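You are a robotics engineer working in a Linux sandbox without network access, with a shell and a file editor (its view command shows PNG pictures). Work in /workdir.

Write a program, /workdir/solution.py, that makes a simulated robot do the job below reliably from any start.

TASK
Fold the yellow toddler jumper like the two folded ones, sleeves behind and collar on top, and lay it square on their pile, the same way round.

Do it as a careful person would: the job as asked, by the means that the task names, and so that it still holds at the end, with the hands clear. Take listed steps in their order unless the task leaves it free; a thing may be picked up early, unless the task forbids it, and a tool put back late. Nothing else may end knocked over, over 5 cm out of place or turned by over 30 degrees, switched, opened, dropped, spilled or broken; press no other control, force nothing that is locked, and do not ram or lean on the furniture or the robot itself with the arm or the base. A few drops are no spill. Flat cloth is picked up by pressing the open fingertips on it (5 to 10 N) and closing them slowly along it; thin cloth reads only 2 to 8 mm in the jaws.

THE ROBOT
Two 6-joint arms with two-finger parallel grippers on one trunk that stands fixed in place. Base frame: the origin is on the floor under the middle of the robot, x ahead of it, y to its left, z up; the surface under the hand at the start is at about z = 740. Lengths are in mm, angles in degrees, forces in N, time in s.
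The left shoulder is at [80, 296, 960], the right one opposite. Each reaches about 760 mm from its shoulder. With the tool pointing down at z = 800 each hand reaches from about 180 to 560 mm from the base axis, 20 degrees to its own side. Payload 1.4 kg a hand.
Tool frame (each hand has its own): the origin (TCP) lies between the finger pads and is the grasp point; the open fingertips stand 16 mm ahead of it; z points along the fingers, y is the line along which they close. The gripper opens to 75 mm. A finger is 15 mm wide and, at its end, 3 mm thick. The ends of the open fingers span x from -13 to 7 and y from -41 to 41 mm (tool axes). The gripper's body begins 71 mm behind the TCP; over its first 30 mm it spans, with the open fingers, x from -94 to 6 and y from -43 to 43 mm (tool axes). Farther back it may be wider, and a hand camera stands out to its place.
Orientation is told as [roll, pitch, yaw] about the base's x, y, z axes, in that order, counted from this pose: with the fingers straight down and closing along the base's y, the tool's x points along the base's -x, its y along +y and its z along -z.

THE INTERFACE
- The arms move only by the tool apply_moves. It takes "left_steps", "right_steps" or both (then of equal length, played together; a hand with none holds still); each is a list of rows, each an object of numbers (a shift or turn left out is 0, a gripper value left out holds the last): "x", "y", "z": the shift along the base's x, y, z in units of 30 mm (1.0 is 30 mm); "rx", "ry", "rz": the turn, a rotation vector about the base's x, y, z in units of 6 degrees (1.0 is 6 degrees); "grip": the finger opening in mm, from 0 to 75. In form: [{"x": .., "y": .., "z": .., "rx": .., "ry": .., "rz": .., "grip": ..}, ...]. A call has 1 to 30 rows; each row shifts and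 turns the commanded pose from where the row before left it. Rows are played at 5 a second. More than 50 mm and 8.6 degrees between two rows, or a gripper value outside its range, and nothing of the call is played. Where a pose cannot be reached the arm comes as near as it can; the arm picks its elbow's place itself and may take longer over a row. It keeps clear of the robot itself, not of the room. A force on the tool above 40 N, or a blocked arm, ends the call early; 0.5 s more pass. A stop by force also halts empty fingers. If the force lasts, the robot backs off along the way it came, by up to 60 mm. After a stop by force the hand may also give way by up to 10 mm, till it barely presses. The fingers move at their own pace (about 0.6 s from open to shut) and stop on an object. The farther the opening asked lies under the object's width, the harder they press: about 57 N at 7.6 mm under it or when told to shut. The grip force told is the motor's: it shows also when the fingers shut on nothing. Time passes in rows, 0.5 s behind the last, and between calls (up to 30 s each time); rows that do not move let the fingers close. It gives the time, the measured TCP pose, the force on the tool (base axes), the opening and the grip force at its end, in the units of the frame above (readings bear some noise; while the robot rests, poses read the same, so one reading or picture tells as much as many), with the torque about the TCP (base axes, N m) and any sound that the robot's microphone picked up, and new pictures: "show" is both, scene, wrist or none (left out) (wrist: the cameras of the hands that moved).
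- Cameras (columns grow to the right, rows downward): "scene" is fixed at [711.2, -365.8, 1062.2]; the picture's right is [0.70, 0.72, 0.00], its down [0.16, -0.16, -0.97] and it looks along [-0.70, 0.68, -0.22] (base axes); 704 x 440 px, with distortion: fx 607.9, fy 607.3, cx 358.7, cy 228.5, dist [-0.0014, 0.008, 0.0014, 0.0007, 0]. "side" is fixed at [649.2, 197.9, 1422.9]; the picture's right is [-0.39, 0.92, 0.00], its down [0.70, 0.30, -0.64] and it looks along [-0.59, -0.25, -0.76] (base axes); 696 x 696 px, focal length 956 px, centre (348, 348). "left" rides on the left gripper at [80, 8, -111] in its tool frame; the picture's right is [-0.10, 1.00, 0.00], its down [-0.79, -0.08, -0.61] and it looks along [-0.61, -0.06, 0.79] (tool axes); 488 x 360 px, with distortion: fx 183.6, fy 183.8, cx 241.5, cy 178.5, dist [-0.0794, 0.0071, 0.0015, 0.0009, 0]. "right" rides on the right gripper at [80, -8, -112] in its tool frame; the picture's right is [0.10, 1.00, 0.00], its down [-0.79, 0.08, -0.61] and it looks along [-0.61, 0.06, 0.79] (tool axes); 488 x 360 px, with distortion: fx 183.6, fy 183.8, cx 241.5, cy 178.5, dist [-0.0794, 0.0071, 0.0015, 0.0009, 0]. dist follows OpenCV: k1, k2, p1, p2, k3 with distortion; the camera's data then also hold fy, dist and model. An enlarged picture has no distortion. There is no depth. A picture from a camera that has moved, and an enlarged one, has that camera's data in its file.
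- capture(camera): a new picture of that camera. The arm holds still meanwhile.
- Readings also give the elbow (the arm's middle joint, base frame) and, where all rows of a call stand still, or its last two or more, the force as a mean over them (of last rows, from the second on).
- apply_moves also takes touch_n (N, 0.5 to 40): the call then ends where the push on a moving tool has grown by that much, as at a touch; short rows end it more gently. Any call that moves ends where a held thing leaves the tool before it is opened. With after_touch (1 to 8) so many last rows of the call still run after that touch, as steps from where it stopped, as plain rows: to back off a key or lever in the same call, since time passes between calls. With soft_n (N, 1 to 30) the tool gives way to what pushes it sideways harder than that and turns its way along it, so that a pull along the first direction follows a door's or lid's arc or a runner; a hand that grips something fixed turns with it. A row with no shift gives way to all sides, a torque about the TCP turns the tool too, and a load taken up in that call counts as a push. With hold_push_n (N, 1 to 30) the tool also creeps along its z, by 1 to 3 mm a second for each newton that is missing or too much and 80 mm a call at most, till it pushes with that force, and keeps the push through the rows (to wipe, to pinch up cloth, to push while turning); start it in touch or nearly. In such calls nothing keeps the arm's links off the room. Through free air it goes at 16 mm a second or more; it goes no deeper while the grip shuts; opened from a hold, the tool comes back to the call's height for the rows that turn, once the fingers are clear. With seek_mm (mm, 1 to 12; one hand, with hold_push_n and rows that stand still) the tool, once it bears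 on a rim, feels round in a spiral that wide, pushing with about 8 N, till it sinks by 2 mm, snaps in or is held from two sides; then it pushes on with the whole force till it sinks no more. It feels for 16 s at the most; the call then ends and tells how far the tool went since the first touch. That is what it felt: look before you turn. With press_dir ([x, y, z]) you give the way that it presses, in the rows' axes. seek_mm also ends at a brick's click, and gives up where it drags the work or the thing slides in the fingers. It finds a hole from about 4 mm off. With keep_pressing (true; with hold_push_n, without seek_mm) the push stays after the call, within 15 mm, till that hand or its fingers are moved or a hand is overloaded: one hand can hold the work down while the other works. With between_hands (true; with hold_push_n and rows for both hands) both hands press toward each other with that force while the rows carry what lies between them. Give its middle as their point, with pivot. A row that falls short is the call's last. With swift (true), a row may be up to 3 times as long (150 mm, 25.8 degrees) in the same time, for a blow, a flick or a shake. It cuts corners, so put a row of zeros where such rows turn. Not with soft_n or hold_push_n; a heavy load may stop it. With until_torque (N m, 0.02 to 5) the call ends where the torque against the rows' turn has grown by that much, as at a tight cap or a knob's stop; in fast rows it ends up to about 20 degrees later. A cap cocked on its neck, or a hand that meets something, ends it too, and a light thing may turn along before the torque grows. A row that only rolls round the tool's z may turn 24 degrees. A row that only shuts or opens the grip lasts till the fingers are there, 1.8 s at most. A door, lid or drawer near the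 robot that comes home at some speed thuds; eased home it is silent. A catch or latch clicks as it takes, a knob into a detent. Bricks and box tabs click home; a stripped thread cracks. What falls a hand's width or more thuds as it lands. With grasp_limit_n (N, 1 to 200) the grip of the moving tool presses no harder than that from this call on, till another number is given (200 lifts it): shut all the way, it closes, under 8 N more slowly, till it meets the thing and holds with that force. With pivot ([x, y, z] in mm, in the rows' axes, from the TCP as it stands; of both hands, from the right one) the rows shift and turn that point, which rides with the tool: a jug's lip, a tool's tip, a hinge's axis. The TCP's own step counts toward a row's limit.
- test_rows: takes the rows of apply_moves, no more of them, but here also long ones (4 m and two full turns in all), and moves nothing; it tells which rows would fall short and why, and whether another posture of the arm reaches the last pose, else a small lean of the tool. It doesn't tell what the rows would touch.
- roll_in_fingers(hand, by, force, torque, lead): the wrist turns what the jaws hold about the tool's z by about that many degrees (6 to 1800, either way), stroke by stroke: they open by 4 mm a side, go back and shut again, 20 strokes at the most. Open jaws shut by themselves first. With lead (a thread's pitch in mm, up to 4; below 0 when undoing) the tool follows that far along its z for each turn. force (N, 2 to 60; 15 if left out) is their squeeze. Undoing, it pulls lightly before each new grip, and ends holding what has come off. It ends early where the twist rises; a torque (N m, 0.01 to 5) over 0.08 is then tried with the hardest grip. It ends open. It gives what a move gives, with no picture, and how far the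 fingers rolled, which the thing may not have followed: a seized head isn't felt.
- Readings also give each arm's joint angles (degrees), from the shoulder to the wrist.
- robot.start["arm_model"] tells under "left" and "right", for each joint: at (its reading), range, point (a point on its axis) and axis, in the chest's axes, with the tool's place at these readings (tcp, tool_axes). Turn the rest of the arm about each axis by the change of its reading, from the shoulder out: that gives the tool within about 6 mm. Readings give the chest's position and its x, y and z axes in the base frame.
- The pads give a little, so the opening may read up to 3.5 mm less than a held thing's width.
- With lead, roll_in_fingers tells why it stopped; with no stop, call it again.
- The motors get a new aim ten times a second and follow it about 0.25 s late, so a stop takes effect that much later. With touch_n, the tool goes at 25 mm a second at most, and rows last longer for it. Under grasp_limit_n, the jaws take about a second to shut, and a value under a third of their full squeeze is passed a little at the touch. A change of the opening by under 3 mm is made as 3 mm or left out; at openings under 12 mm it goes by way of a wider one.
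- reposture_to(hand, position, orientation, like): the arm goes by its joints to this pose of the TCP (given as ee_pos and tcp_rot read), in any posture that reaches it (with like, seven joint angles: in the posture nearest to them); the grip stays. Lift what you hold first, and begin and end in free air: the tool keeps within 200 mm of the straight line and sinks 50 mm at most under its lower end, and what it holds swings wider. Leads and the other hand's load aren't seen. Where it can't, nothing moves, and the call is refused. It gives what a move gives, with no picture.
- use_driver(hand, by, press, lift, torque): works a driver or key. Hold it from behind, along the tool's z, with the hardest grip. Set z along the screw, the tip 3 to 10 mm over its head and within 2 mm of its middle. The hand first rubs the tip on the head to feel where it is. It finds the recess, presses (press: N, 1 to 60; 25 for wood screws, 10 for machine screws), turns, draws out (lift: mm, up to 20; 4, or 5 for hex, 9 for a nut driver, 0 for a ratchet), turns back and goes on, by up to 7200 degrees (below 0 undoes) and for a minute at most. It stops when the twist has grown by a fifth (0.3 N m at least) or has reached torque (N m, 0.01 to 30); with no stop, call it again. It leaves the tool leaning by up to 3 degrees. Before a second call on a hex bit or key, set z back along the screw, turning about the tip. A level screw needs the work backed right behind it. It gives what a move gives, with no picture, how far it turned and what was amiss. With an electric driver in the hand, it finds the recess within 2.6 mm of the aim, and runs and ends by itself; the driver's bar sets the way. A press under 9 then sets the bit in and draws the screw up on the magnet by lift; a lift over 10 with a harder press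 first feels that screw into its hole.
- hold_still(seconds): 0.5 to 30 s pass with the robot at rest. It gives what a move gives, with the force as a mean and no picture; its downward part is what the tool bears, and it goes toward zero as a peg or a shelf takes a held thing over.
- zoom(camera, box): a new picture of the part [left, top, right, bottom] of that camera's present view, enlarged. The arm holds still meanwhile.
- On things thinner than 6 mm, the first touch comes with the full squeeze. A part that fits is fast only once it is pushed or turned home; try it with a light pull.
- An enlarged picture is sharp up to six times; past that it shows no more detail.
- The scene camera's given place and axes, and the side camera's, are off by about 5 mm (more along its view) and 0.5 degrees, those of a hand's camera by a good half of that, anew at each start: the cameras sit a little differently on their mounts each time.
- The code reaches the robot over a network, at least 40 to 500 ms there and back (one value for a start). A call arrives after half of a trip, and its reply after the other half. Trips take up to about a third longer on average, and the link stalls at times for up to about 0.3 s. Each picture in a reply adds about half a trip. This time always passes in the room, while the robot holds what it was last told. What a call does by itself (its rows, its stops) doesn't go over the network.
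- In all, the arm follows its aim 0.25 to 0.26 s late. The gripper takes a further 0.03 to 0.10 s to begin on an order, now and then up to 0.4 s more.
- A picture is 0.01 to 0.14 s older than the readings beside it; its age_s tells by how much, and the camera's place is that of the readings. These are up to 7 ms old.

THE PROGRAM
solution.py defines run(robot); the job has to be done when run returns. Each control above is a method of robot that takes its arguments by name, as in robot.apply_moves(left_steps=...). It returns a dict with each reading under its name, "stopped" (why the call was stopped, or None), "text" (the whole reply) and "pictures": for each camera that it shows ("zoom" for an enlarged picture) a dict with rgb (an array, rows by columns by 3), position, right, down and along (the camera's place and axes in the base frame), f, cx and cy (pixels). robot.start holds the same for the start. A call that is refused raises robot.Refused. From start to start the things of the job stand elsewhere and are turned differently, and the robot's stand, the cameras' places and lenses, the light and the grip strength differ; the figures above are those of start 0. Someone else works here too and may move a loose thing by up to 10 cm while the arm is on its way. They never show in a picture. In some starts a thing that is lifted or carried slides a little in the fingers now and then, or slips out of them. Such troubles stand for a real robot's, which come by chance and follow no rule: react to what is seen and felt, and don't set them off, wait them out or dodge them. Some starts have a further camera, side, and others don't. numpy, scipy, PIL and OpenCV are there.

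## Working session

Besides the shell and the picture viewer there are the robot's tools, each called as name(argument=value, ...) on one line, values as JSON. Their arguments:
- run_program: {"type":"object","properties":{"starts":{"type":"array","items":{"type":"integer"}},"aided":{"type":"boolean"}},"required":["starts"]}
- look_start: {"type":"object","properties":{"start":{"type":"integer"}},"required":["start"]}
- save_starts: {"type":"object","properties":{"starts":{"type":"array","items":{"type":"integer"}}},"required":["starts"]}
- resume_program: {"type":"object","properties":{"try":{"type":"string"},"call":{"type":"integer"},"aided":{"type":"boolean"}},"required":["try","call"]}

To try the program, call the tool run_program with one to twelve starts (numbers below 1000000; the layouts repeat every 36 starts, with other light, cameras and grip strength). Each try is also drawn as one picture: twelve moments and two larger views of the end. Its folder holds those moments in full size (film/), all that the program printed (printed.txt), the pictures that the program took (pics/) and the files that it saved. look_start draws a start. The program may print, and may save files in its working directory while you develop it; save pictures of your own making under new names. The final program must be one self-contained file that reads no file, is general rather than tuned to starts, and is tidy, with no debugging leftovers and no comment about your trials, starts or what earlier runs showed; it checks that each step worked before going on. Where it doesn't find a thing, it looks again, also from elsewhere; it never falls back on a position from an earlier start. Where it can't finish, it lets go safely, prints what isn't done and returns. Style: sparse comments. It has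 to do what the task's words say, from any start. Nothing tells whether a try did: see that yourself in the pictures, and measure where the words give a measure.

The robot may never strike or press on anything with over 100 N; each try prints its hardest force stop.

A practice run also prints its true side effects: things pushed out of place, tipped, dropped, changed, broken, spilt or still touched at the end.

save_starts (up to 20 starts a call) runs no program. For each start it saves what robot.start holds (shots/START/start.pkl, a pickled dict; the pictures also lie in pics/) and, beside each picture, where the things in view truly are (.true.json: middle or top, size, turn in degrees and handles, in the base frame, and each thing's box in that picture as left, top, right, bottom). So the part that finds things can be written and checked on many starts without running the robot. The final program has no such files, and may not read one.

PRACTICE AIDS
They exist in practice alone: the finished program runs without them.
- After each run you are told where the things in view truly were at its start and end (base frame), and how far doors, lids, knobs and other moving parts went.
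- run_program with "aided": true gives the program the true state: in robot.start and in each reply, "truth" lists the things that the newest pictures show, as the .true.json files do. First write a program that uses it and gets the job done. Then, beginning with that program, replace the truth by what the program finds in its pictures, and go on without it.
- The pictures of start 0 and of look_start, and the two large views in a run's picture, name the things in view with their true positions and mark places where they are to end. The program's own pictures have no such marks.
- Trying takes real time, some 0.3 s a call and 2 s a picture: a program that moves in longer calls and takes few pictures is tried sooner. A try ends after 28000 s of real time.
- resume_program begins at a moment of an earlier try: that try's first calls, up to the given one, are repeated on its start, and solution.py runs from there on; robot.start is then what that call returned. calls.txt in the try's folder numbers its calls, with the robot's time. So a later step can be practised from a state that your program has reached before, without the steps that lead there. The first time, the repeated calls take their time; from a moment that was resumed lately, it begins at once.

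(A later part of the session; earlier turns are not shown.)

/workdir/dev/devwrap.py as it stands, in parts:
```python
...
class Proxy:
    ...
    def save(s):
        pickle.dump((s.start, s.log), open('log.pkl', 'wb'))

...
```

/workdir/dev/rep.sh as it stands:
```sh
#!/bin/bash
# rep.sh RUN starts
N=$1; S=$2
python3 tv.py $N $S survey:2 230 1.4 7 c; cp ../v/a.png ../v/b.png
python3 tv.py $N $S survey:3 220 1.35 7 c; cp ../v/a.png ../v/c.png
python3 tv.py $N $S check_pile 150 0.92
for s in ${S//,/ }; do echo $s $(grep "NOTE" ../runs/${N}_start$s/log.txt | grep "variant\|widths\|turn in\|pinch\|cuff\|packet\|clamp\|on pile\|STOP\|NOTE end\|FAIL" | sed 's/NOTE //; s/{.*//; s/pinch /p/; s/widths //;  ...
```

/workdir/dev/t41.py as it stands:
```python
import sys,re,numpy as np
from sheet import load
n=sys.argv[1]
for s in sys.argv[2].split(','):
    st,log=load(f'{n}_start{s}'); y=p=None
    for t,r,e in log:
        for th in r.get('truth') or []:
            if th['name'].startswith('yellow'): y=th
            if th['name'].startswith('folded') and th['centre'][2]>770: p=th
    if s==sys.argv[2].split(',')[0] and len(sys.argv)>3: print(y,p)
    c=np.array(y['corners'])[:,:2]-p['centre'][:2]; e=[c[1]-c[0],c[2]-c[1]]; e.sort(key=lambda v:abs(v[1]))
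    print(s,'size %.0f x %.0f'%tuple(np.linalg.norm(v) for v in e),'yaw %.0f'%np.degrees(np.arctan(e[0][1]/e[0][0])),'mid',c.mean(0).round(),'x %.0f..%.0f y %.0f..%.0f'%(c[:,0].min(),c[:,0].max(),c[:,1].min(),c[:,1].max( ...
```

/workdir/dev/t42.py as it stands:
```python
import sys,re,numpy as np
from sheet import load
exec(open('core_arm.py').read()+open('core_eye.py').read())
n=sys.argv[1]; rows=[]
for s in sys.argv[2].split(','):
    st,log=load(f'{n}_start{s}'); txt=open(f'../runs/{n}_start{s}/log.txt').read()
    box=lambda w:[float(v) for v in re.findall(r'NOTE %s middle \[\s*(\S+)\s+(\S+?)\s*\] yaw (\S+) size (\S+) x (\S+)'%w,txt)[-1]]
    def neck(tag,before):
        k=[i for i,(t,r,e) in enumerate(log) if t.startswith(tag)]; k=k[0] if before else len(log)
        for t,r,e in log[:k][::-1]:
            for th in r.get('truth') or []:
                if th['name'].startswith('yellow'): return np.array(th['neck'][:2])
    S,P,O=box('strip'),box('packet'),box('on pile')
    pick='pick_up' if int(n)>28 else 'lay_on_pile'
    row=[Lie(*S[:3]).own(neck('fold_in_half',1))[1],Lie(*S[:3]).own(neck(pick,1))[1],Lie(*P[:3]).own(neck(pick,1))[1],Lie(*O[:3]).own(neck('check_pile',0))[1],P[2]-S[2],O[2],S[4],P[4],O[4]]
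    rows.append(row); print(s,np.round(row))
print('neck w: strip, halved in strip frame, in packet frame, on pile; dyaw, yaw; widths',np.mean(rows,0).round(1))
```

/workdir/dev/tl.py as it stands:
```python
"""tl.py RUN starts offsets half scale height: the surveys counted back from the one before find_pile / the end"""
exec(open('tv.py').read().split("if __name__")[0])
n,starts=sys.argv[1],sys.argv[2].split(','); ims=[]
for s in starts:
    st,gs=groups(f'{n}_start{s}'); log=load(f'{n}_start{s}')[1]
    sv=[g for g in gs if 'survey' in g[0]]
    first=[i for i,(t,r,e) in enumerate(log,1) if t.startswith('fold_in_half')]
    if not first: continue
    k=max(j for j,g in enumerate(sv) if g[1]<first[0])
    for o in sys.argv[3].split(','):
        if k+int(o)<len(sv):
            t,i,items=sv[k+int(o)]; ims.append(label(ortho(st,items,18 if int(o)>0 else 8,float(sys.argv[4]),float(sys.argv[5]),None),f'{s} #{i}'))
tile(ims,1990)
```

run_program(starts=[108,120,128,135,139,171,109,110,111,112,113,114], aided=true)

```text
start 108: the program ran to its end; ended at 234 s after 97 calls; force stops 0; side effects: none; picture: runs/031_start108/film.png
truly, at the start (base frame, mm): yellow toddler jumper middle [359.0, 101.0, 742.0], its own corners (two of the hem, then the upper outer ends) [[259.0, 454.0, 746.0], [257.0, -252.0, 746.0], [500.0, -64.0, 741.0], [501.0, 265.0, 741.0]], the middle of its top edge [542.0, 100.0, 742.0], 100% lying open; folded toddler jumper middle [302.0, -454.0, 778.0], turned -89.0 degrees; folded toddler jumper middle [296.0, -447.0, 753.0], turned -91.0 degrees
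truly, at the end (base frame, mm): yellow toddler jumper middle [284.0, -457.0, 805.0], its own corners (two of the hem, then the upper outer ends) [[285.0, -375.0, 808.0], [336.0, -524.0, 806.0], [355.0, -500.0, 808.0], [355.0, -416.0, 797.0]], the middle of its top edge [385.0, -468.0, 798.0], 23% lying open; folded toddler jumper middle [302.0, -454.0, 778.0], turned -89.0 degrees; folded toddler jumper middle [296.0, -447.0, 753.0], turned -91.0 degrees; green muslin middle [358.0, -751.0, 758.0], its own corners [[346.0, -754.0, 741.0], [320.0, -832.0, 741.0], [426.0, -805.0, 741.0], [457.0, -673.0, 741.0]], 29% lying open
The jumper lies folded on the pile.

start 120: the program ran to its end; ended at 266 s after 94 calls; force stops 0; side effects: none; picture: runs/031_start120/film.png
truly, at the start (base frame, mm): yellow toddler jumper middle [463.0, 50.0, 742.0], its own corners (two of the hem, then the upper outer ends) [[362.0, 403.0, 746.0], [362.0, -303.0, 746.0], [605.0, -114.0, 741.0], [605.0, 214.0, 741.0]], the middle of its top edge [646.0, 50.0, 742.0], 100% lying open; folded toddler jumper middle [402.0, -454.0, 778.0], turned -89.0 degrees; folded toddler jumper middle [396.0, -446.0, 753.0], turned -91.0 degrees
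truly, at the end (base frame, mm): yellow toddler jumper middle [384.0, -446.0, 805.0], its own corners (two of the hem, then the upper outer ends) [[404.0, -361.0, 809.0], [422.0, -480.0, 797.0], [432.0, -520.0, 802.0], [467.0, -401.0, 799.0]], the middle of its top edge [489.0, -453.0, 793.0], 23% lying open; folded toddler jumper middle [402.0, -454.0, 778.0], turned -89.0 degrees; folded toddler jumper middle [396.0, -446.0, 753.0], turned -91.0 degrees; green muslin middle [458.0, -751.0, 758.0], its own corners [[446.0, -753.0, 741.0], [420.0, -832.0, 741.0], [526.0, -805.0, 741.0], [557.0, -673.0, 741.0]], 29% lying open
The jumper lies folded on the pile.

start 128: the program ran to its end; ended at 230 s after 97 calls; force stops 0; side effects: none; picture: runs/031_start128/film.png
truly, at the start (base frame, mm): yellow toddler jumper middle [363.0, 50.0, 742.0], its own corners (two of the hem, then the upper outer ends) [[262.0, 403.0, 746.0], [262.0, -303.0, 746.0], [505.0, -114.0, 741.0], [505.0, 214.0, 741.0]], the middle of its top edge [546.0, 50.0, 742.0], 100% lying open; folded toddler jumper middle [302.0, -454.0, 778.0], turned -89.0 degrees; folded toddler jumper middle [296.0, -447.0, 753.0], turned -91.0 degrees
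truly, at the end (base frame, mm): yellow toddler jumper middle [285.0, -455.0, 805.0], its own corners (two of the hem, then the upper outer ends) [[278.0, -373.0, 805.0], [298.0, -543.0, 801.0], [366.0, -500.0, 802.0], [361.0, -414.0, 799.0]], the middle of its top edge [393.0, -458.0, 791.0], 23% lying open; folded toddler jumper middle [302.0, -454.0, 778.0], turned -89.0 degrees; folded toddler jumper middle [296.0, -447.0, 753.0], turned -91.0 degrees; green muslin middle [358.0, -751.0, 758.0], its own corners [[346.0, -754.0, 741.0], [320.0, -832.0, 741.0], [426.0, -805.0, 741.0], [457.0, -673.0, 741.0]], 29% lying open
The jumper lies folded on the pile.

start 135: the program ran to its end; ended at 252 s after 116 calls; force stops 0; side effects: none; picture: runs/031_start135/film.png
truly, at the start (base frame, mm): yellow toddler jumper middle [363.0, 50.0, 742.0], its own corners (two of the hem, then the upper outer ends) [[262.0, 403.0, 746.0], [262.0, -303.0, 746.0], [505.0, -114.0, 741.0], [505.0, 214.0, 741.0]], the middle of its top edge [546.0, 50.0, 742.0], 100% lying open; folded toddler jumper middle [302.0, -454.0, 778.0], turned -89.0 degrees; folded toddler jumper middle [296.0, -447.0, 753.0], turned -91.0 degrees
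truly, at the end (base frame, mm): yellow toddler jumper middle [288.0, -456.0, 804.0], its own corners (two of the hem, then the upper outer ends) [[333.0, -418.0, 797.0], [302.0, -536.0, 807.0], [368.0, -518.0, 804.0], [364.0, -417.0, 798.0]], the middle of its top edge [392.0, -456.0, 791.0], 24% lying open; folded toddler jumper middle [301.0, -454.0, 778.0], turned -89.0 degrees; folded toddler jumper middle [296.0, -447.0, 753.0], turned -91.0 degrees; green muslin middle [358.0, -751.0, 758.0], its own corners [[346.0, -754.0, 741.0], [320.0, -832.0, 741.0], [426.0, -805.0, 741.0], [457.0, -673.0, 741.0]], 29% lying open
clamp_fold was cut short: the fingers did not shut evenly on the fold
The jumper lies folded on the pile.

start 139: the program ran to its end; ended at 223 s after 96 calls; force stops 0; side effects: none; picture: runs/031_start139/film.png
truly, at the start (base frame, mm): yellow toddler jumper middle [363.0, 50.0, 742.0], its own corners (two of the hem, then the upper outer ends) [[262.0, 403.0, 746.0], [262.0, -303.0, 746.0], [505.0, -114.0, 741.0], [505.0, 214.0, 741.0]], the middle of its top edge [546.0, 50.0, 742.0], 100% lying open; folded toddler jumper middle [302.0, -454.0, 778.0], turned -89.0 degrees; folded toddler jumper middle [296.0, -447.0, 753.0], turned -91.0 degrees
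truly, at the end (base frame, mm): yellow toddler jumper middle [285.0, -452.0, 805.0], its own corners (two of the hem, then the upper outer ends) [[318.0, -408.0, 796.0], [311.0, -543.0, 801.0], [366.0, -503.0, 804.0], [344.0, -392.0, 798.0]], the middle of its top edge [391.0, -444.0, 792.0], 24% lying open; folded toddler jumper middle [302.0, -454.0, 778.0], turned -89.0 degrees; folded toddler jumper middle [296.0, -447.0, 753.0], turned -91.0 degrees; green muslin middle [358.0, -751.0, 758.0], its own corners [[346.0, -754.0, 741.0], [320.0, -832.0, 741.0], [426.0, -805.0, 741.0], [457.0, -673.0, 741.0]], 29% lying open
The jumper lies folded on the pile.

start 171: the program ran to its end; ended at 220 s after 105 calls; force stops 0; side effects: none; picture: runs/031_start171/film.png
truly, at the start (base frame, mm): yellow toddler jumper middle [363.0, 50.0, 742.0], its own corners (two of the hem, then the upper outer ends) [[262.0, 403.0, 746.0], [262.0, -303.0, 746.0], [505.0, -114.0, 741.0], [505.0, 214.0, 741.0]], the middle of its top edge [546.0, 50.0, 742.0], 100% lying open; folded toddler jumper middle [302.0, -454.0, 778.0], turned -89.0 degrees; folded toddler jumper middle [296.0, -447.0, 753.0], turned -91.0 degrees
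truly, at the end (base frame, mm): yellow toddler jumper middle [285.0, -447.0, 803.0], its own corners (two of the hem, then the upper outer ends) [[315.0, -389.0, 796.0], [336.0, -467.0, 796.0], [338.0, -514.0, 799.0], [365.0, -384.0, 799.0]], the middle of its top edge [391.0, -461.0, 796.0], 25% lying open; folded toddler jumper middle [301.0, -454.0, 778.0], turned -89.0 degrees; folded toddler jumper middle [295.0, -447.0, 753.0], turned -92.0 degrees; green muslin middle [358.0, -751.0, 758.0], its own corners [[346.0, -754.0, 741.0], [320.0, -832.0, 741.0], [426.0, -805.0, 741.0], [457.0, -673.0, 741.0]], 29% lying open
clamp_fold was cut short: the fingers did not shut evenly on the fold
The jumper lies folded on the pile.

start 109: the program ran to its end; ended at 219 s after 83 calls; force stops 0; side effects: none; picture: runs/031_start109/film.png
truly, at the start (base frame, mm): yellow toddler jumper middle [442.0, 12.0, 742.0], its own corners (two of the hem, then the upper outer ends) [[362.0, 371.0, 746.0], [320.0, -334.0, 746.0], [574.0, -160.0, 741.0], [593.0, 168.0, 741.0]], the middle of its top edge [625.0, 1.0, 742.0], 100% lying open; folded toddler jumper middle [352.0, -554.0, 778.0], turned -89.0 degrees; folded toddler jumper middle [346.0, -547.0, 753.0], turned -91.0 degrees
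truly, at the end (base frame, mm): yellow toddler jumper middle [336.0, -551.0, 804.0], its own corners (two of the hem, then the upper outer ends) [[384.0, -506.0, 797.0], [384.0, -580.0, 797.0], [407.0, -619.0, 806.0], [412.0, -503.0, 801.0]], the middle of its top edge [438.0, -559.0, 797.0], 23% lying open; folded toddler jumper middle [352.0, -554.0, 778.0], turned -89.0 degrees; folded toddler jumper middle [346.0, -547.0, 753.0], turned -91.0 degrees; green muslin middle [408.0, -851.0, 758.0], its own corners [[396.0, -854.0, 741.0], [370.0, -932.0, 741.0], [476.0, -905.0, 741.0], [507.0, -773.0, 741.0]], 29% lying open
The jumper lies folded on the pile.

start 110: the program ran to its end; ended at 199 s after 83 calls; force stops 0; side effects: none; picture: runs/031_start110/film.png
truly, at the start (base frame, mm): yellow toddler jumper middle [430.0, 66.0, 742.0], its own corners (two of the hem, then the upper outer ends) [[313.0, 414.0, 746.0], [346.0, -291.0, 746.0], [579.0, -91.0, 741.0], [564.0, 237.0, 741.0]], the middle of its top edge [613.0, 75.0, 742.0], 100% lying open; folded toddler jumper middle [352.0, -504.0, 778.0], turned -89.0 degrees; folded toddler jumper middle [346.0, -497.0, 753.0], turned -91.0 degrees
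truly, at the end (base frame, mm): yellow toddler jumper middle [335.0, -506.0, 805.0], its own corners (two of the hem, then the upper outer ends) [[375.0, -469.0, 797.0], [377.0, -567.0, 805.0], [409.0, -557.0, 801.0], [407.0, -464.0, 799.0]], the middle of its top edge [436.0, -509.0, 797.0], 24% lying open; folded toddler jumper middle [352.0, -504.0, 778.0], turned -89.0 degrees; folded toddler jumper middle [346.0, -497.0, 753.0], turned -91.0 degrees; green muslin middle [408.0, -801.0, 758.0], its own corners [[396.0, -804.0, 741.0], [370.0, -882.0, 741.0], [476.0, -855.0, 741.0], [507.0, -723.0, 741.0]], 29% lying open
The jumper lies folded on the pile.

start 111: the program ran to its end; ended at 267 s after 94 calls; force stops 0; side effects: none; picture: runs/031_start111/film.png
truly, at the start (base frame, mm): yellow toddler jumper middle [466.0, -47.0, 742.0], its own corners (two of the hem, then the upper outer ends) [[368.0, 307.0, 746.0], [363.0, -399.0, 746.0], [606.0, -212.0, 741.0], [609.0, 116.0, 741.0]], the middle of its top edge [649.0, -48.0, 742.0], 100% lying open; folded toddler jumper middle [352.0, -604.0, 778.0], turned -89.0 degrees; folded toddler jumper middle [346.0, -597.0, 753.0], turned -91.0 degrees
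truly, at the end (base frame, mm): yellow toddler jumper middle [332.0, -601.0, 804.0], its own corners (two of the hem, then the upper outer ends) [[359.0, -541.0, 797.0], [339.0, -679.0, 807.0], [412.0, -638.0, 797.0], [406.0, -531.0, 805.0]], the middle of its top edge [441.0, -603.0, 792.0], 24% lying open; folded toddler jumper middle [352.0, -604.0, 778.0], turned -89.0 degrees; folded toddler jumper middle [346.0, -597.0, 753.0], turned -91.0 degrees; green muslin middle [408.0, -901.0, 758.0], its own corners [[396.0, -904.0, 741.0], [370.0, -982.0, 741.0], [476.0, -955.0, 741.0], [507.0, -823.0, 741.0]], 29% lying open
The jumper lies folded on the pile.

start 112: the program ran to its end; ended at 227 s after 94 calls; force stops 0; side effects: none; picture: runs/031_start112/film.png
truly, at the start (base frame, mm): yellow toddler jumper middle [441.0, 1.0, 742.0], its own corners (two of the hem, then the upper outer ends) [[350.0, 357.0, 746.0], [330.0, -349.0, 746.0], [578.0, -167.0, 741.0], [587.0, 161.0, 741.0]], the middle of its top edge [624.0, -4.0, 742.0], 100% lying open; folded toddler jumper middle [352.0, -554.0, 778.0], turned -89.0 degrees; folded toddler jumper middle [346.0, -547.0, 753.0], turned -91.0 degrees
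truly, at the end (base frame, mm): yellow toddler jumper middle [329.0, -553.0, 805.0], its own corners (two of the hem, then the upper outer ends) [[374.0, -477.0, 806.0], [295.0, -634.0, 809.0], [404.0, -606.0, 801.0], [396.0, -519.0, 797.0]], the middle of its top edge [430.0, -561.0, 799.0], 23% lying open; folded toddler jumper middle [352.0, -554.0, 778.0], turned -89.0 degrees; folded toddler jumper middle [346.0, -547.0, 753.0], turned -91.0 degrees; green muslin middle [408.0, -851.0, 758.0], its own corners [[396.0, -854.0, 741.0], [370.0, -932.0, 741.0], [476.0, -905.0, 741.0], [507.0, -773.0, 741.0]], 29% lying open
The jumper lies folded on the pile.

start 113: the program ran to its end; ended at 233 s after 94 calls; force stops 0; side effects: none; picture: runs/031_start113/film.png
truly, at the start (base frame, mm): yellow toddler jumper middle [380.0, 68.0, 742.0], its own corners (two of the hem, then the upper outer ends) [[299.0, 426.0, 746.0], [260.0, -279.0, 746.0], [512.0, -104.0, 741.0], [531.0, 224.0, 741.0]], the middle of its top edge [563.0, 58.0, 742.0], 100% lying open
truly, at the end (base frame, mm): yellow toddler jumper middle [283.0, -506.0, 805.0], its own corners (two of the hem, then the upper outer ends) [[318.0, -483.0, 798.0], [294.0, -600.0, 801.0], [371.0, -545.0, 801.0], [360.0, -467.0, 800.0]], the middle of its top edge [387.0, -508.0, 791.0], 22% lying open; folded toddler jumper middle [296.0, -505.0, 778.0], turned -90.0 degrees; folded toddler jumper middle [292.0, -498.0, 753.0], turned -93.0 degrees; green muslin middle [358.0, -801.0, 758.0], its own corners [[346.0, -804.0, 741.0], [320.0, -882.0, 741.0], [426.0, -855.0, 741.0], [457.0, -723.0, 741.0]], 29% lying open
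The jumper lies folded on the pile.

start 114: the program ran to its end; ended at 207 s after 83 calls; force stops 0; side effects: none; picture: runs/031_start114/film.png
truly, at the start (base frame, mm): yellow toddler jumper middle [463.0, -100.0, 742.0], its own corners (two of the hem, then the upper outer ends) [[362.0, 253.0, 746.0], [362.0, -453.0, 746.0], [605.0, -265.0, 741.0], [605.0, 64.0, 741.0]], the middle of its top edge [646.0, -100.0, 742.0], 100% lying open; folded toddler jumper middle [402.0, -604.0, 778.0], turned -89.0 degrees; folded toddler jumper middle [396.0, -597.0, 753.0], turned -91.0 degrees
truly, at the end (base frame, mm): yellow toddler jumper middle [389.0, -606.0, 804.0], its own corners (two of the hem, then the upper outer ends) [[428.0, -560.0, 796.0], [444.0, -639.0, 796.0], [466.0, -648.0, 806.0], [458.0, -554.0, 797.0]], the middle of its top edge [484.0, -622.0, 798.0], 24% lying open; folded toddler jumper middle [401.0, -604.0, 778.0], turned -89.0 degrees; folded toddler jumper middle [396.0, -597.0, 753.0], turned -91.0 degrees; green muslin middle [458.0, -901.0, 758.0], its own corners [[446.0, -904.0, 741.0], [420.0, -982.0, 741.0], [526.0, -955.0, 741.0], [557.0, -823.0, 741.0]], 29% lying open
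The jumper lies folded on the pile.
```

```bash
cd /workdir/dev && sed -i 's/pick=.pick_up. if int(n)>28/pick="clamp_fold" if int(n)>30 else "pick_up" if int(n)>28/' t42.py && sed -i "s/neck(pick,1)/neck('pick_up' if int(n)>28 else pick,1)/g" t42.py && S=108,120,128,135,139,171,109,110,111,112,113,114; ./rep.sh 031 $S | sed 's/STOP [^;]*evenly[^;]*/JAM/g'; python3 t41.py 031 $S; python3 t42.py 031 $S | tail -1
```

```text
108 p0 [2.7,2.7];p0 [4.8,2.0];[[163,184,204,211,192,176,132],[141,165,176,185,190,177,168]];left [180. 211. 168. -25.];p0 [4.1];right [180. 181. 168. 5.];p0 [3.9];[[86,82,79,83,87,94,97],[87,91,87,92,137,96,101]];cuff right [ 35. 250. 140.];p0 [3.8];[[85,82,78,83,86,94,97],[88,91,88,87,90,91,95]];p0 [1.7,4.3];packet [545. 24.] yaw 21.7 size 176 x 193 out 8;clamp 7.6;end False 50;end True 50;end True 50;end True 50;on pile [ 301. -458.] yaw -1.6 size 171 x 186 out 7 off [-0. -2.];
120 p0 [3.7,3.7];p0 [2.2,3.4];[[151,172,193,200,183,173,117],[166,194,213,214,185,163,134]];left [180. 201. 168. -15.];p0 [4.2];right [180. 219. 168. -33.];p0 [3.5];[[92,84,79,79,98,83,83],[95,91,88,87,87,93,93]];cuff left [ 16. 265. 99.];p0 [4.0];[[92,84,79,81,83,83,83],[96,91,88,87,88,92,94]];p0 [2.9,2.1];packet [535. 12.] yaw 8.0 size 174 x 189 out 8;clamp 8.3;end True 50;end True 50;on pile [ 398. -443.] yaw 0.4 size 173 x 179 out 10 off [-1. 5.];
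128 p0 [3.5,3.5];p0 [2.0,2.5];[[158,181,204,211,189,172,126],[160,180,193,200,181,167,125]];left [180. 212. 168. -26.];p0 [4.0];right [180. 199. 168. -13.];p0 [4.0];[[86,83,78,81,85,90,92],[86,88,86,87,106,91,93]];cuff right [ 16. 270. 106.];p0 [3.8];[[90,83,77,80,86,89,92],[86,89,87,86,86,90,94]];p0 [2.8,2.2];packet [538. 17.] yaw 14.0 size 175 x 188 out 8;clamp 8.0;end False 50;end False 50;end True 50;end False 50;end True 50;on pile [ 297. -455.] yaw 0.4 size 172 x 184 out 7 off [1. 0.];
135 p0 [3.3,3.6];p0 [2.4,2.4];[[165,190,210,218,192,169,130],[151,178,183,193,171,156,121]];left [180. 217. 168. -31.];p0 [3.6];right [180. 192. 168. -6.];p0 [4.5];[[74,79,82,84,88,95,100],[94,93,92,91,106,92,89]];cuff right [ 14. 265. 107.];p0 [2.7];[[74,79,81,84,88,97,100],[95,94,91,91,88,89,89]];p0 [2.7,3.9];packet [544. 23.] yaw 14.4 size 173 x 194 out 9;JAM;end True 36;end True 36;packet [545. 20.] yaw 14.3 size 172 x 196 out 9;clamp 7.5;end False 50;end False 50;end False 50;end False 50;end False 36;end False 36;end False 36;end True 36;end False 36;end True 36;on pile [ 296. -458.] yaw -3.6 size 170 x 187 out 6 off [2. 1.];
139 p0 [3.4,3.4];p0 [2.0,2.7];[[165,179,201,197,178,164,133],[153,174,192,197,173,154,119]];left [175. 204. 163. -18.];p0 [3.7];right [180. 195. 168. -9.];p0 [3.7];[[88,83,83,86,90,96,99],[91,88,87,85,87,89,87]];cuff right [ 11. 288. 97.];p0 [4.1];[[85,82,83,86,90,97,99],[94,92,91,89,88,85,85]];p0 [2.0,3.7];packet [543. 21.] yaw 16.8 size 174 x 193 out 8;clamp 8.5;end False 50;end False 50;end True 50;end True 50;on pile [ 298. -448.] yaw 2.4 size 171 x 187 out 7 off [1. 5.];
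171 p0 [3.6,3.7];p0 [2.1,2.1];[[153,170,188,184,164,152,122],[156,191,209,216,192,169,132]];left [175. 191. 163. -5.];p0 [3.6];right [180. 211. 168. -25.];p0 [5.2];[[92,93,91,94,94,96,96],[89,87,83,86,90,98,101]];p0 [2.8,2.0];packet [535. 33.] yaw 7.1 size 171 x 201 out 9;JAM;end True 36;end True 36;packet [537. 29.] yaw 6.9 size 173 x 201 out 8;clamp 8.0;end False 50;end False 50;end False 50;end False 50;end False 36;end False 36;end False 36;end False 36;end False 30;end True 30;on pile [ 296. -456.] yaw 1.6 size 172 x 194 out 9 off [1. 4.];
109 p0 [3.1,3.7];p0 [2.0,2.0];[[152,176,196,200,171,152,117],[160,187,208,217,196,181,163]];left [180. 201. 168. -15.];p0 [4.8];right [180. 215. 168. -29.];p0 [3.7];[[88,89,86,88,86,91,93],[87,88,86,87,88,90,91]];p0 [3.7,2.0];packet [531. 29.] yaw 8.1 size 175 x 191 out 9;clamp 7.5;end True 50;end True 50;on pile [ 347. -551.] yaw -0.4 size 174 x 186 out 8 off [-0. 0.];
110 p0 [3.5,3.2];p0 [2.6,2.0];[[165,184,207,212,193,177,132],[152,185,199,208,179,150,119]];left [180. 213. 168. -27.];p0 [3.5];right [180. 205. 168. -19.];p0 [4.1];[[90,82,81,83,87,96,99],[89,90,88,87,89,89,90]];p0 [2.0,3.5];packet [538. 10.] yaw 13.8 size 171 x 194 out 15;clamp 7.8;end True 50;end True 50;on pile [ 343. -507.] yaw -0.6 size 171 x 189 out 9 off [-0. -2.];
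111 p0 [2.5,2.9];p0 [2.0,2.0];[[151,167,187,183,173,165,125],[164,185,205,209,185,166,134]];left [175. 189. 163. -3.];p0 [2.9];right [180. 207. 168. -21.];p0 [5.0];[[110,109,100,102,105,108,107],[84,82,78,79,79,81,81]];left [ 70. 123. 70. 52.];p0 [4.0];[[91,93,102,102,103,107,108],[85,83,79,79,79,81,81]];p0 [2.9,2.3];packet [536. 40.] yaw 13.0 size 176 x 199 out 11;clamp 8.8;end True 50;end True 50;on pile [ 343. -603.] yaw 2.9 size 173 x 193 out 8 off [-0. 1.];
112 p0 [3.2,3.2];p0 [2.5,2.2];[[149,175,194,204,187,174,163],[161,183,200,197,180,164,134]];left [180. 199. 168. -13.];p0 [4.0];right [180. 204. 168. -18.];p0 [4.0];[[95,89,84,88,116,88,89],[88,88,89,90,92,95,95]];cuff left [ 32. 240. 124.];p0 [2.5];[[94,89,84,87,84,86,86],[88,90,90,90,91,95,96]];p0 [2.2,2.9];packet [540. 24.] yaw 11.2 size 174 x 191 out 10;clamp 9.4;end True 50;end True 50;on pile [ 346. -555.] yaw -1.8 size 170 x 181 out 9 off [-4. -4.];
113 p0 [3.4,3.8];p0 [2.0,2.0];[[167,184,205,207,185,171,130],[152,177,184,194,175,159,123]];left [180. 210. 168. -24.];p0 [3.8];right [180. 195. 168. -9.];p0 [4.7];[[87,84,83,85,89,95,98],[85,81,75,75,83,77,76]];cuff right [ 13. 275. 89.];p0 [2.3];[[87,84,82,85,88,96,98],[86,81,82,80,77,77,74]];p0 [2.2,4.0];packet [543. 26.] yaw 14.8 size 175 x 185 out 9;clamp 8.5;end True 50;end True 50;on pile [ 296. -505.] yaw -2.0 size 169 x 176 out 7 off [-1. 3.];
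114 p0 [3.2,3.5];p0 [1.9,2.4];[[153,179,194,201,178,160,122],[160,182,201,211,190,172,158]];left [180. 203. 168. -17.];p0 [3.2];right [180. 207. 168. -21.];p0 [3.8];[[91,84,84,87,88,90,91],[88,88,84,87,87,91,90]];p0 [2.2,3.0];packet [537. 31.] yaw 13.3 size 174 x 197 out 14;clamp 8.1;end True 50;end True 50;on pile [ 392. -605.] yaw 2.0 size 168 x 190 out 13 off [ 2. -1.];
108 size 165 x 187 yaw 1 mid [-3.  0.] x -83..82 y -96..90 top 831.0 neck [ 83. -14.]
120 size 153 x 180 yaw -3 mid [-5. 10.] x -85..80 y -81..99 top 834.0 neck [87.  1.]
128 size 157 x 187 yaw -5 mid [-1.  4.] x -83..79 y -92..95 top 825.0 neck [91. -4.]
135 size 158 x 188 yaw 1 mid [0. 5.] x -77..82 y -89..99 top 830.0 neck [91. -2.]
139 size 142 x 188 yaw -1 mid [-4.  4.] x -86..74 y -88..100 top 826.0 neck [89. 10.]
171 size 146 x 215 yaw 11 mid [-8.  8.] x -84..72 y -94..121 top 828.0 neck [90. -7.]
109 size 158 x 179 yaw -3 mid [-2.  4.] x -82..77 y -90..98 top 827.0 neck [86. -5.]
110 size 154 x 190 yaw -2 mid [-1.  2.] x -85..81 y -93..97 top 831.0 neck [84. -5.]
111 size 169 x 200 yaw -0 mid [-6.  8.] x -89..88 y -87..111 top 830.0 neck [89.  1.]
112 size 159 x 185 yaw -4 mid [-6. -2.] x -86..73 y -101..96 top 833.0 neck [78. -7.]
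113 size 155 x 180 yaw -7 mid [1. 8.] x -78..84 y -86..94 top 829.0 neck [91. -3.]
114 size 150 x 197 yaw -3 mid [2. 0.] x -83..84 y -98..99 top 825.0 neck [ 83. -18.]
neck w: strip, halved in strip frame, in packet frame, on pile; dyaw, yaw; widths [ -0.4   2.6  -0.3  -4.9   1.1  -0.  175.8 193.1 186. ]
```

View /workdir/v/a.png

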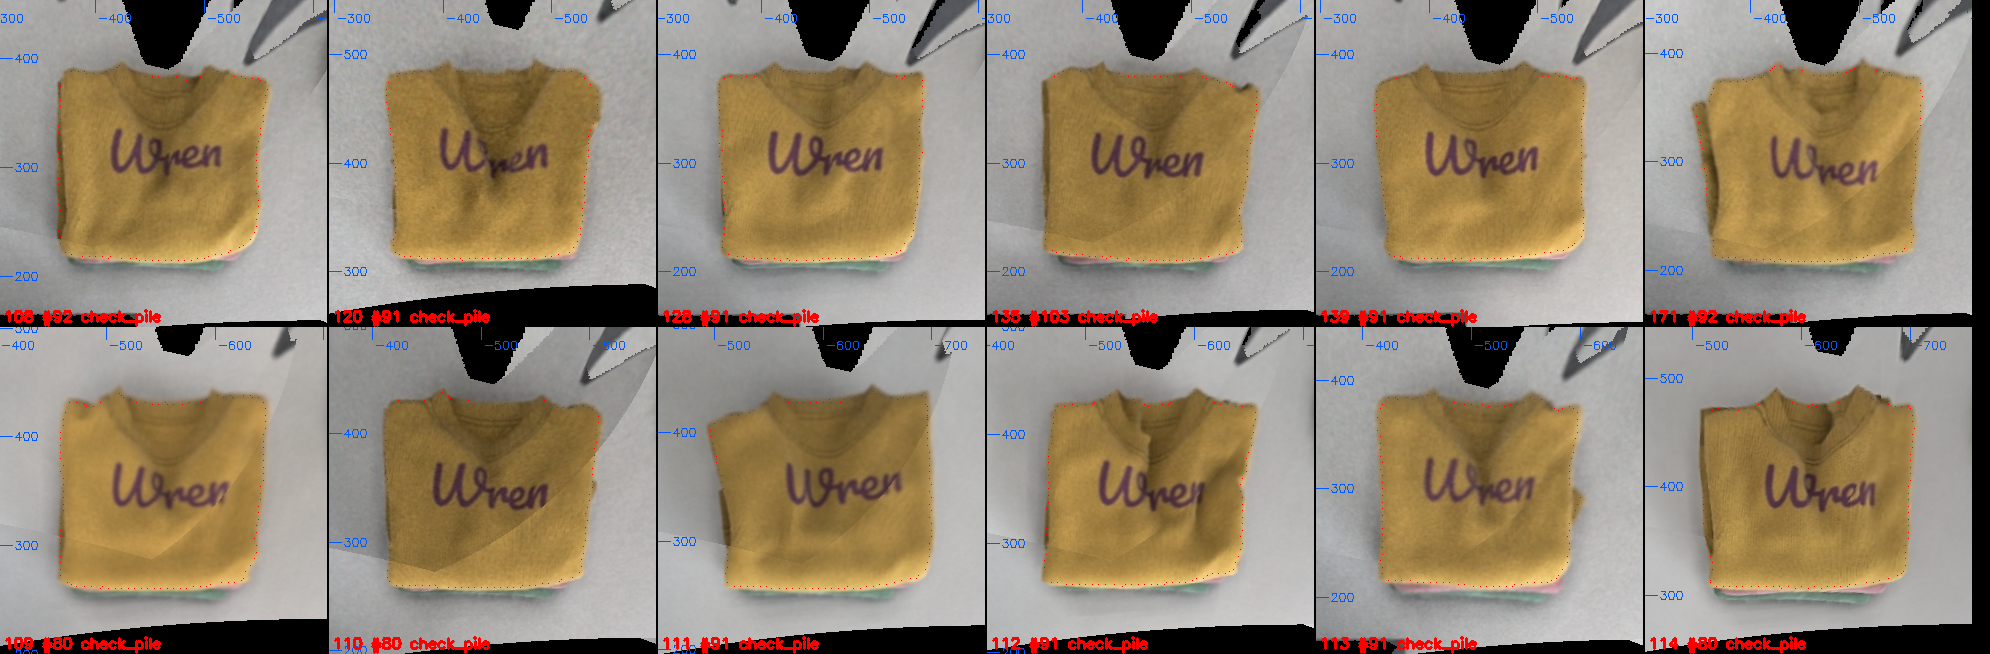

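View /workdir/v/c.png

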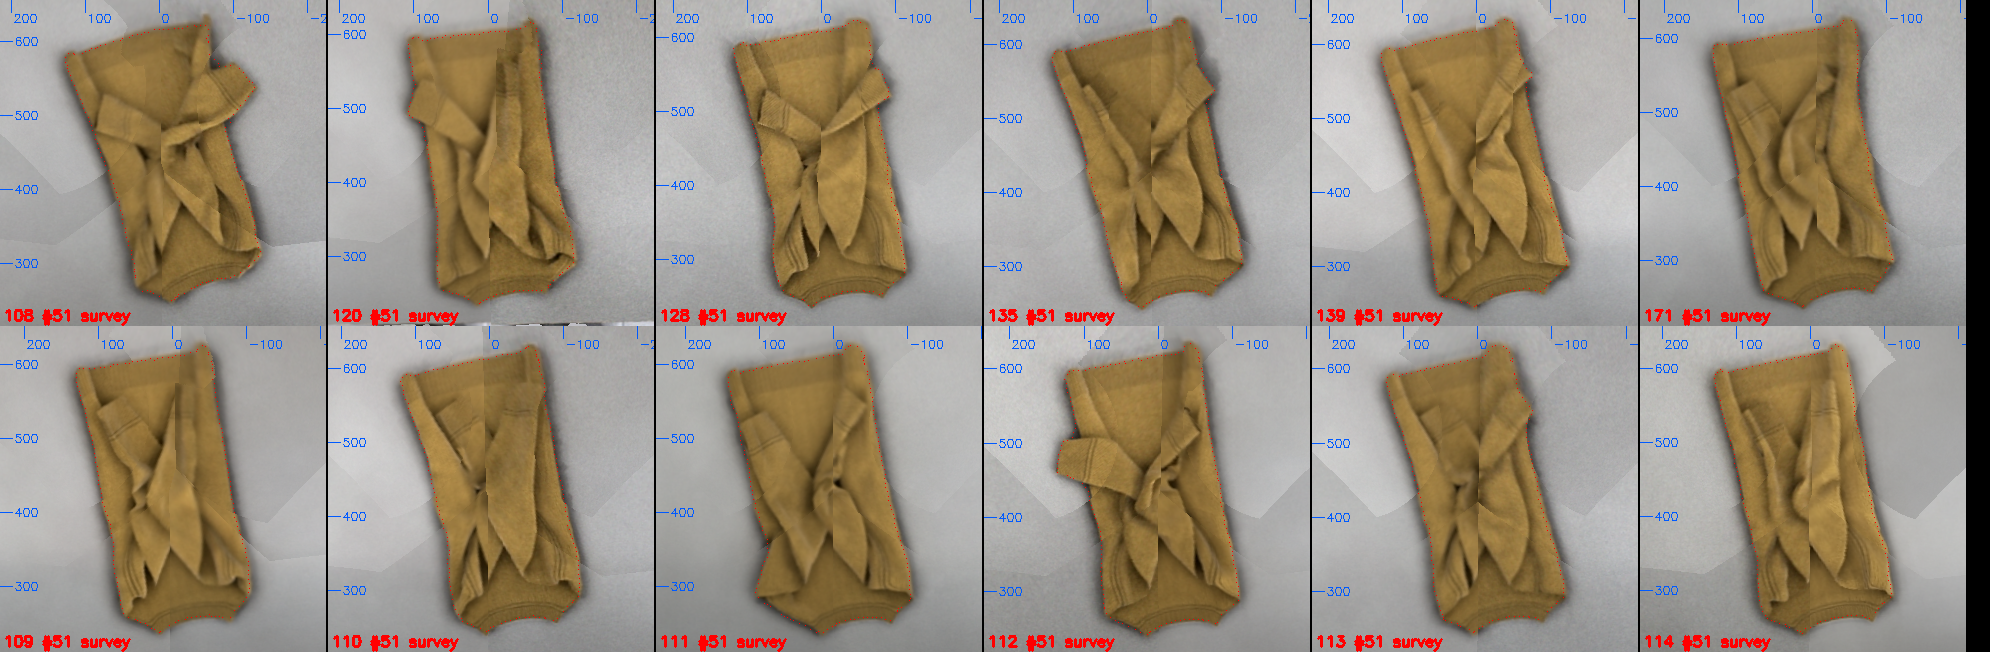

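```bash
cd /workdir/dev && cat > t44.py <<'E'
import re,glob,sys,numpy as np,json
rows=[]
for n in sys.argv[1].split(','):
  for f in sorted(glob.glob(f'../runs/{n}_start*/log.txt')):
    L=[l[5:].strip() for l in open(f) if l.startswith('NOTE')]
    for i,l in enumerate(L):
        m=re.match(r'turn in (\w+) \[(.*)\]',l)
        if not m: continue
        s,e,ls,lw=map(float,m[2].split())
        if e<160: continue
        k=int(m[1]=='right')
        before=json.loads([x for x in L[:i] if x.startswith('widths')][-1][7:])[k]
        aft=[x for x in L[i:] if x.startswith('widths')]
        if not aft: continue
        after=json.loads(aft[0][7:])[k]
        p=float(re.search(r'\[(.*)\]',L[i+1])[1]) if L[i+1].startswith('pinch') else float(re.search(r'\[(.*)\]',L[i+2])[1])
        rows.append((int(n),int(f.split('start')[1].split('/')[0]),k,s,e,ls-s,lw+e,p,*before,*after))
R=np.array(rows); np.save('sides.npy',R)
A=R[:,15:]; B=R[:,8:15]
Y={'shoulder':A[:,:2].mean(1),'waist':A[:,2:4].mean(1),'hem':A[:,5:].mean(1)}
F={'one':np.ones(len(R)),'right':R[:,2],'s':R[:,3]-180,'edge':R[:,4]-205,'shift':R[:,5]+12,'last':R[:,6]-185,'weak':np.clip(3.4-R[:,7],0,2),'b100':B[:,1]-180,'b200-e':B[:,3]-R[:,4],'b310':B[:,5]-167}
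X=np.array(list(F.values())).T
for name,y in Y.items():
    c=np.linalg.lstsq(X,y,rcond=None)[0]; r=y-X@c; se=np.sqrt(np.diag(np.linalg.inv(X.T@X)))*r.std()
    print(name,'sd %.1f -> %.1f'%(y.std(),r.std()),' '.join(f'{k} {v:.2f}({e:.2f})' for k,v,e in zip(F,c,se)))
print(len(R))
for r in R[np.argsort(R[:,7])][:16]: print(r[:7].astype(int),r[7],r[8:15].astype(int),r[15:].astype(int))
print()
for r in R[np.argsort(-Y['waist'])][:12]: print(r[:7].astype(int),r[7],r[8:15].astype(int),r[15:].astype(int))
E
python3 t44.py 028,029,030,031; python3 tl.py 031 108,120,128,135,139,171,109,110,111,112,113,114 1 130 0.8
```

```text
shoulder sd 5.4 -> 3.9 one 86.81(0.66) right 0.07(0.96) s 0.08(0.17) edge -0.30(0.13) shift -0.09(0.12) last 0.49(0.24) weak 8.16(1.54) b100 0.25(0.14) b200-e -0.28(0.14) b310 -0.00(0.06)
waist sd 5.4 -> 4.1 one 82.22(0.71) right 2.98(1.02) s -0.02(0.18) edge -0.11(0.14) shift 0.16(0.12) last 0.87(0.26) weak 7.15(1.64) b100 0.14(0.15) b200-e -0.20(0.15) b310 -0.00(0.06)
hem sd 6.3 -> 5.0 one 90.56(0.86) right -1.52(1.24) s -0.27(0.22) edge -0.03(0.16) shift 0.51(0.15) last 1.02(0.32) weak 3.21(2.00) b100 0.30(0.18) b200-e -0.09(0.18) b310 0.06(0.07)
96
[ 29  94   0 175 193 -10 187] 1.6 [157 170 192 186 173 165 128] [105 100  96  98  99 102 103]
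[ 28  42   1 170 193  -5 183] 1.8 [160 172 193 185 172 161 128] [103 101  98  98  95  94  97]
[ 28  36   0 180 193  -5 183] 2.0 [157 176 191 186 161 144 129] [108 109  97  96  93  92  93]
[ 29  90   1 175 199 -10 187] 2.4 [129 182 195 189 180 171 125] [102 100  99 107 108 102 104]
[ 30  96   0 165 182 -20 183] 2.7 [157 164 182 172 158 134 125] [96 87 78 80 78 75 74]
[ 30 102   1 180 188 -12 183] 2.9 [152 167 182 185 163 149 119] [83 84 83 81 83 84 81]
[ 30 105   1 180 205 -12 183] 2.9 [153 171 196 207 192 178 172] [ 85  85  82  82 112  81  78]
[ 29  89   0 180 205 -10 187] 2.9 [154 177 196 200 189 177 121] [89 84 83 87 97 90 93]
[ 31 111   0 175 189 -12 186] 2.9 [151 167 187 183 173 165 125] [110 109 100 102 105 108 107]
[ 29  92   0 180 201 -10 187] 3.0 [157 175 196 200 177 164 121] [93 85 84 86 90 94 95]
[ 28  46   1 180 205  -5 183] 3.2 [150 182 198 210 204 189 177] [ 82  84  83  84 110  89  93]
[ 29  95   1 180 191 -10 187] 3.2 [153 178 188 195 182 162 120] [ 90  89  91  90 117  95  94]
[ 31 114   0 180 203 -12 186] 3.2 [153 179 194 201 178 160 122] [91 84 84 87 88 90 91]
[ 28  48   0 180 220  -5 183] 3.4 [164 191 214 218 195 169 133] [88 81 80 81 86 92 97]
[ 29  91   0 180 210 -10 187] 3.4 [159 180 201 205 190 178 123] [98 92 85 87 89 94 95]
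[ 28  39   0 180 212  -5 183] 3.4 [166 192 205 209 194 177 133] [ 91  85  84  88  95  99 102]

[ 29  90   1 175 199 -10 187] 2.4 [129 182 195 189 180 171 125] [102 100  99 107 108 102 104]
[ 31 111   0 175 189 -12 186] 2.9 [151 167 187 183 173 165 125] [110 109 100 102 105 108 107]
[ 28  42   1 170 193  -5 183] 1.8 [160 172 193 185 172 161 128] [103 101  98  98  95  94  97]
[ 29  94   0 175 193 -10 187] 1.6 [157 170 192 186 173 165 128] [105 100  96  98  99 102 103]
[ 28  47   1 180 197  -5 183] 3.8 [156 178 192 193 170 155 129] [95 96 95 98 95 97 97]
[ 28  36   0 180 193  -5 183] 2.0 [157 176 191 186 161 144 129] [108 109  97  96  93  92  93]
[ 29  84   1 180 219 -10 187] 3.8 [152 193 212 218 186 165 130] [ 94  93  93  97  99 105 107]
[ 31 171   0 175 191 -12 186] 3.6 [153 170 188 184 164 152 122] [92 93 91 94 94 96 96]
[ 29  94   1 175 193 -10 187] 3.9 [158 175 192 185 167 150 126] [100  96  93  91  92  92  93]
[ 31 135   1 180 192 -12 186] 4.5 [151 178 183 193 171 156 121] [ 94  93  92  91 106  92  89]
[ 30 103   1 180 196 -12 183] 4.0 [162 175 195 192 175 162 132] [97 95 92 91 94 96 98]
[ 29  95   1 180 191 -10 187] 3.2 [153 178 188 195 182 162 120] [ 90  89  91  90 117  95  94]
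```

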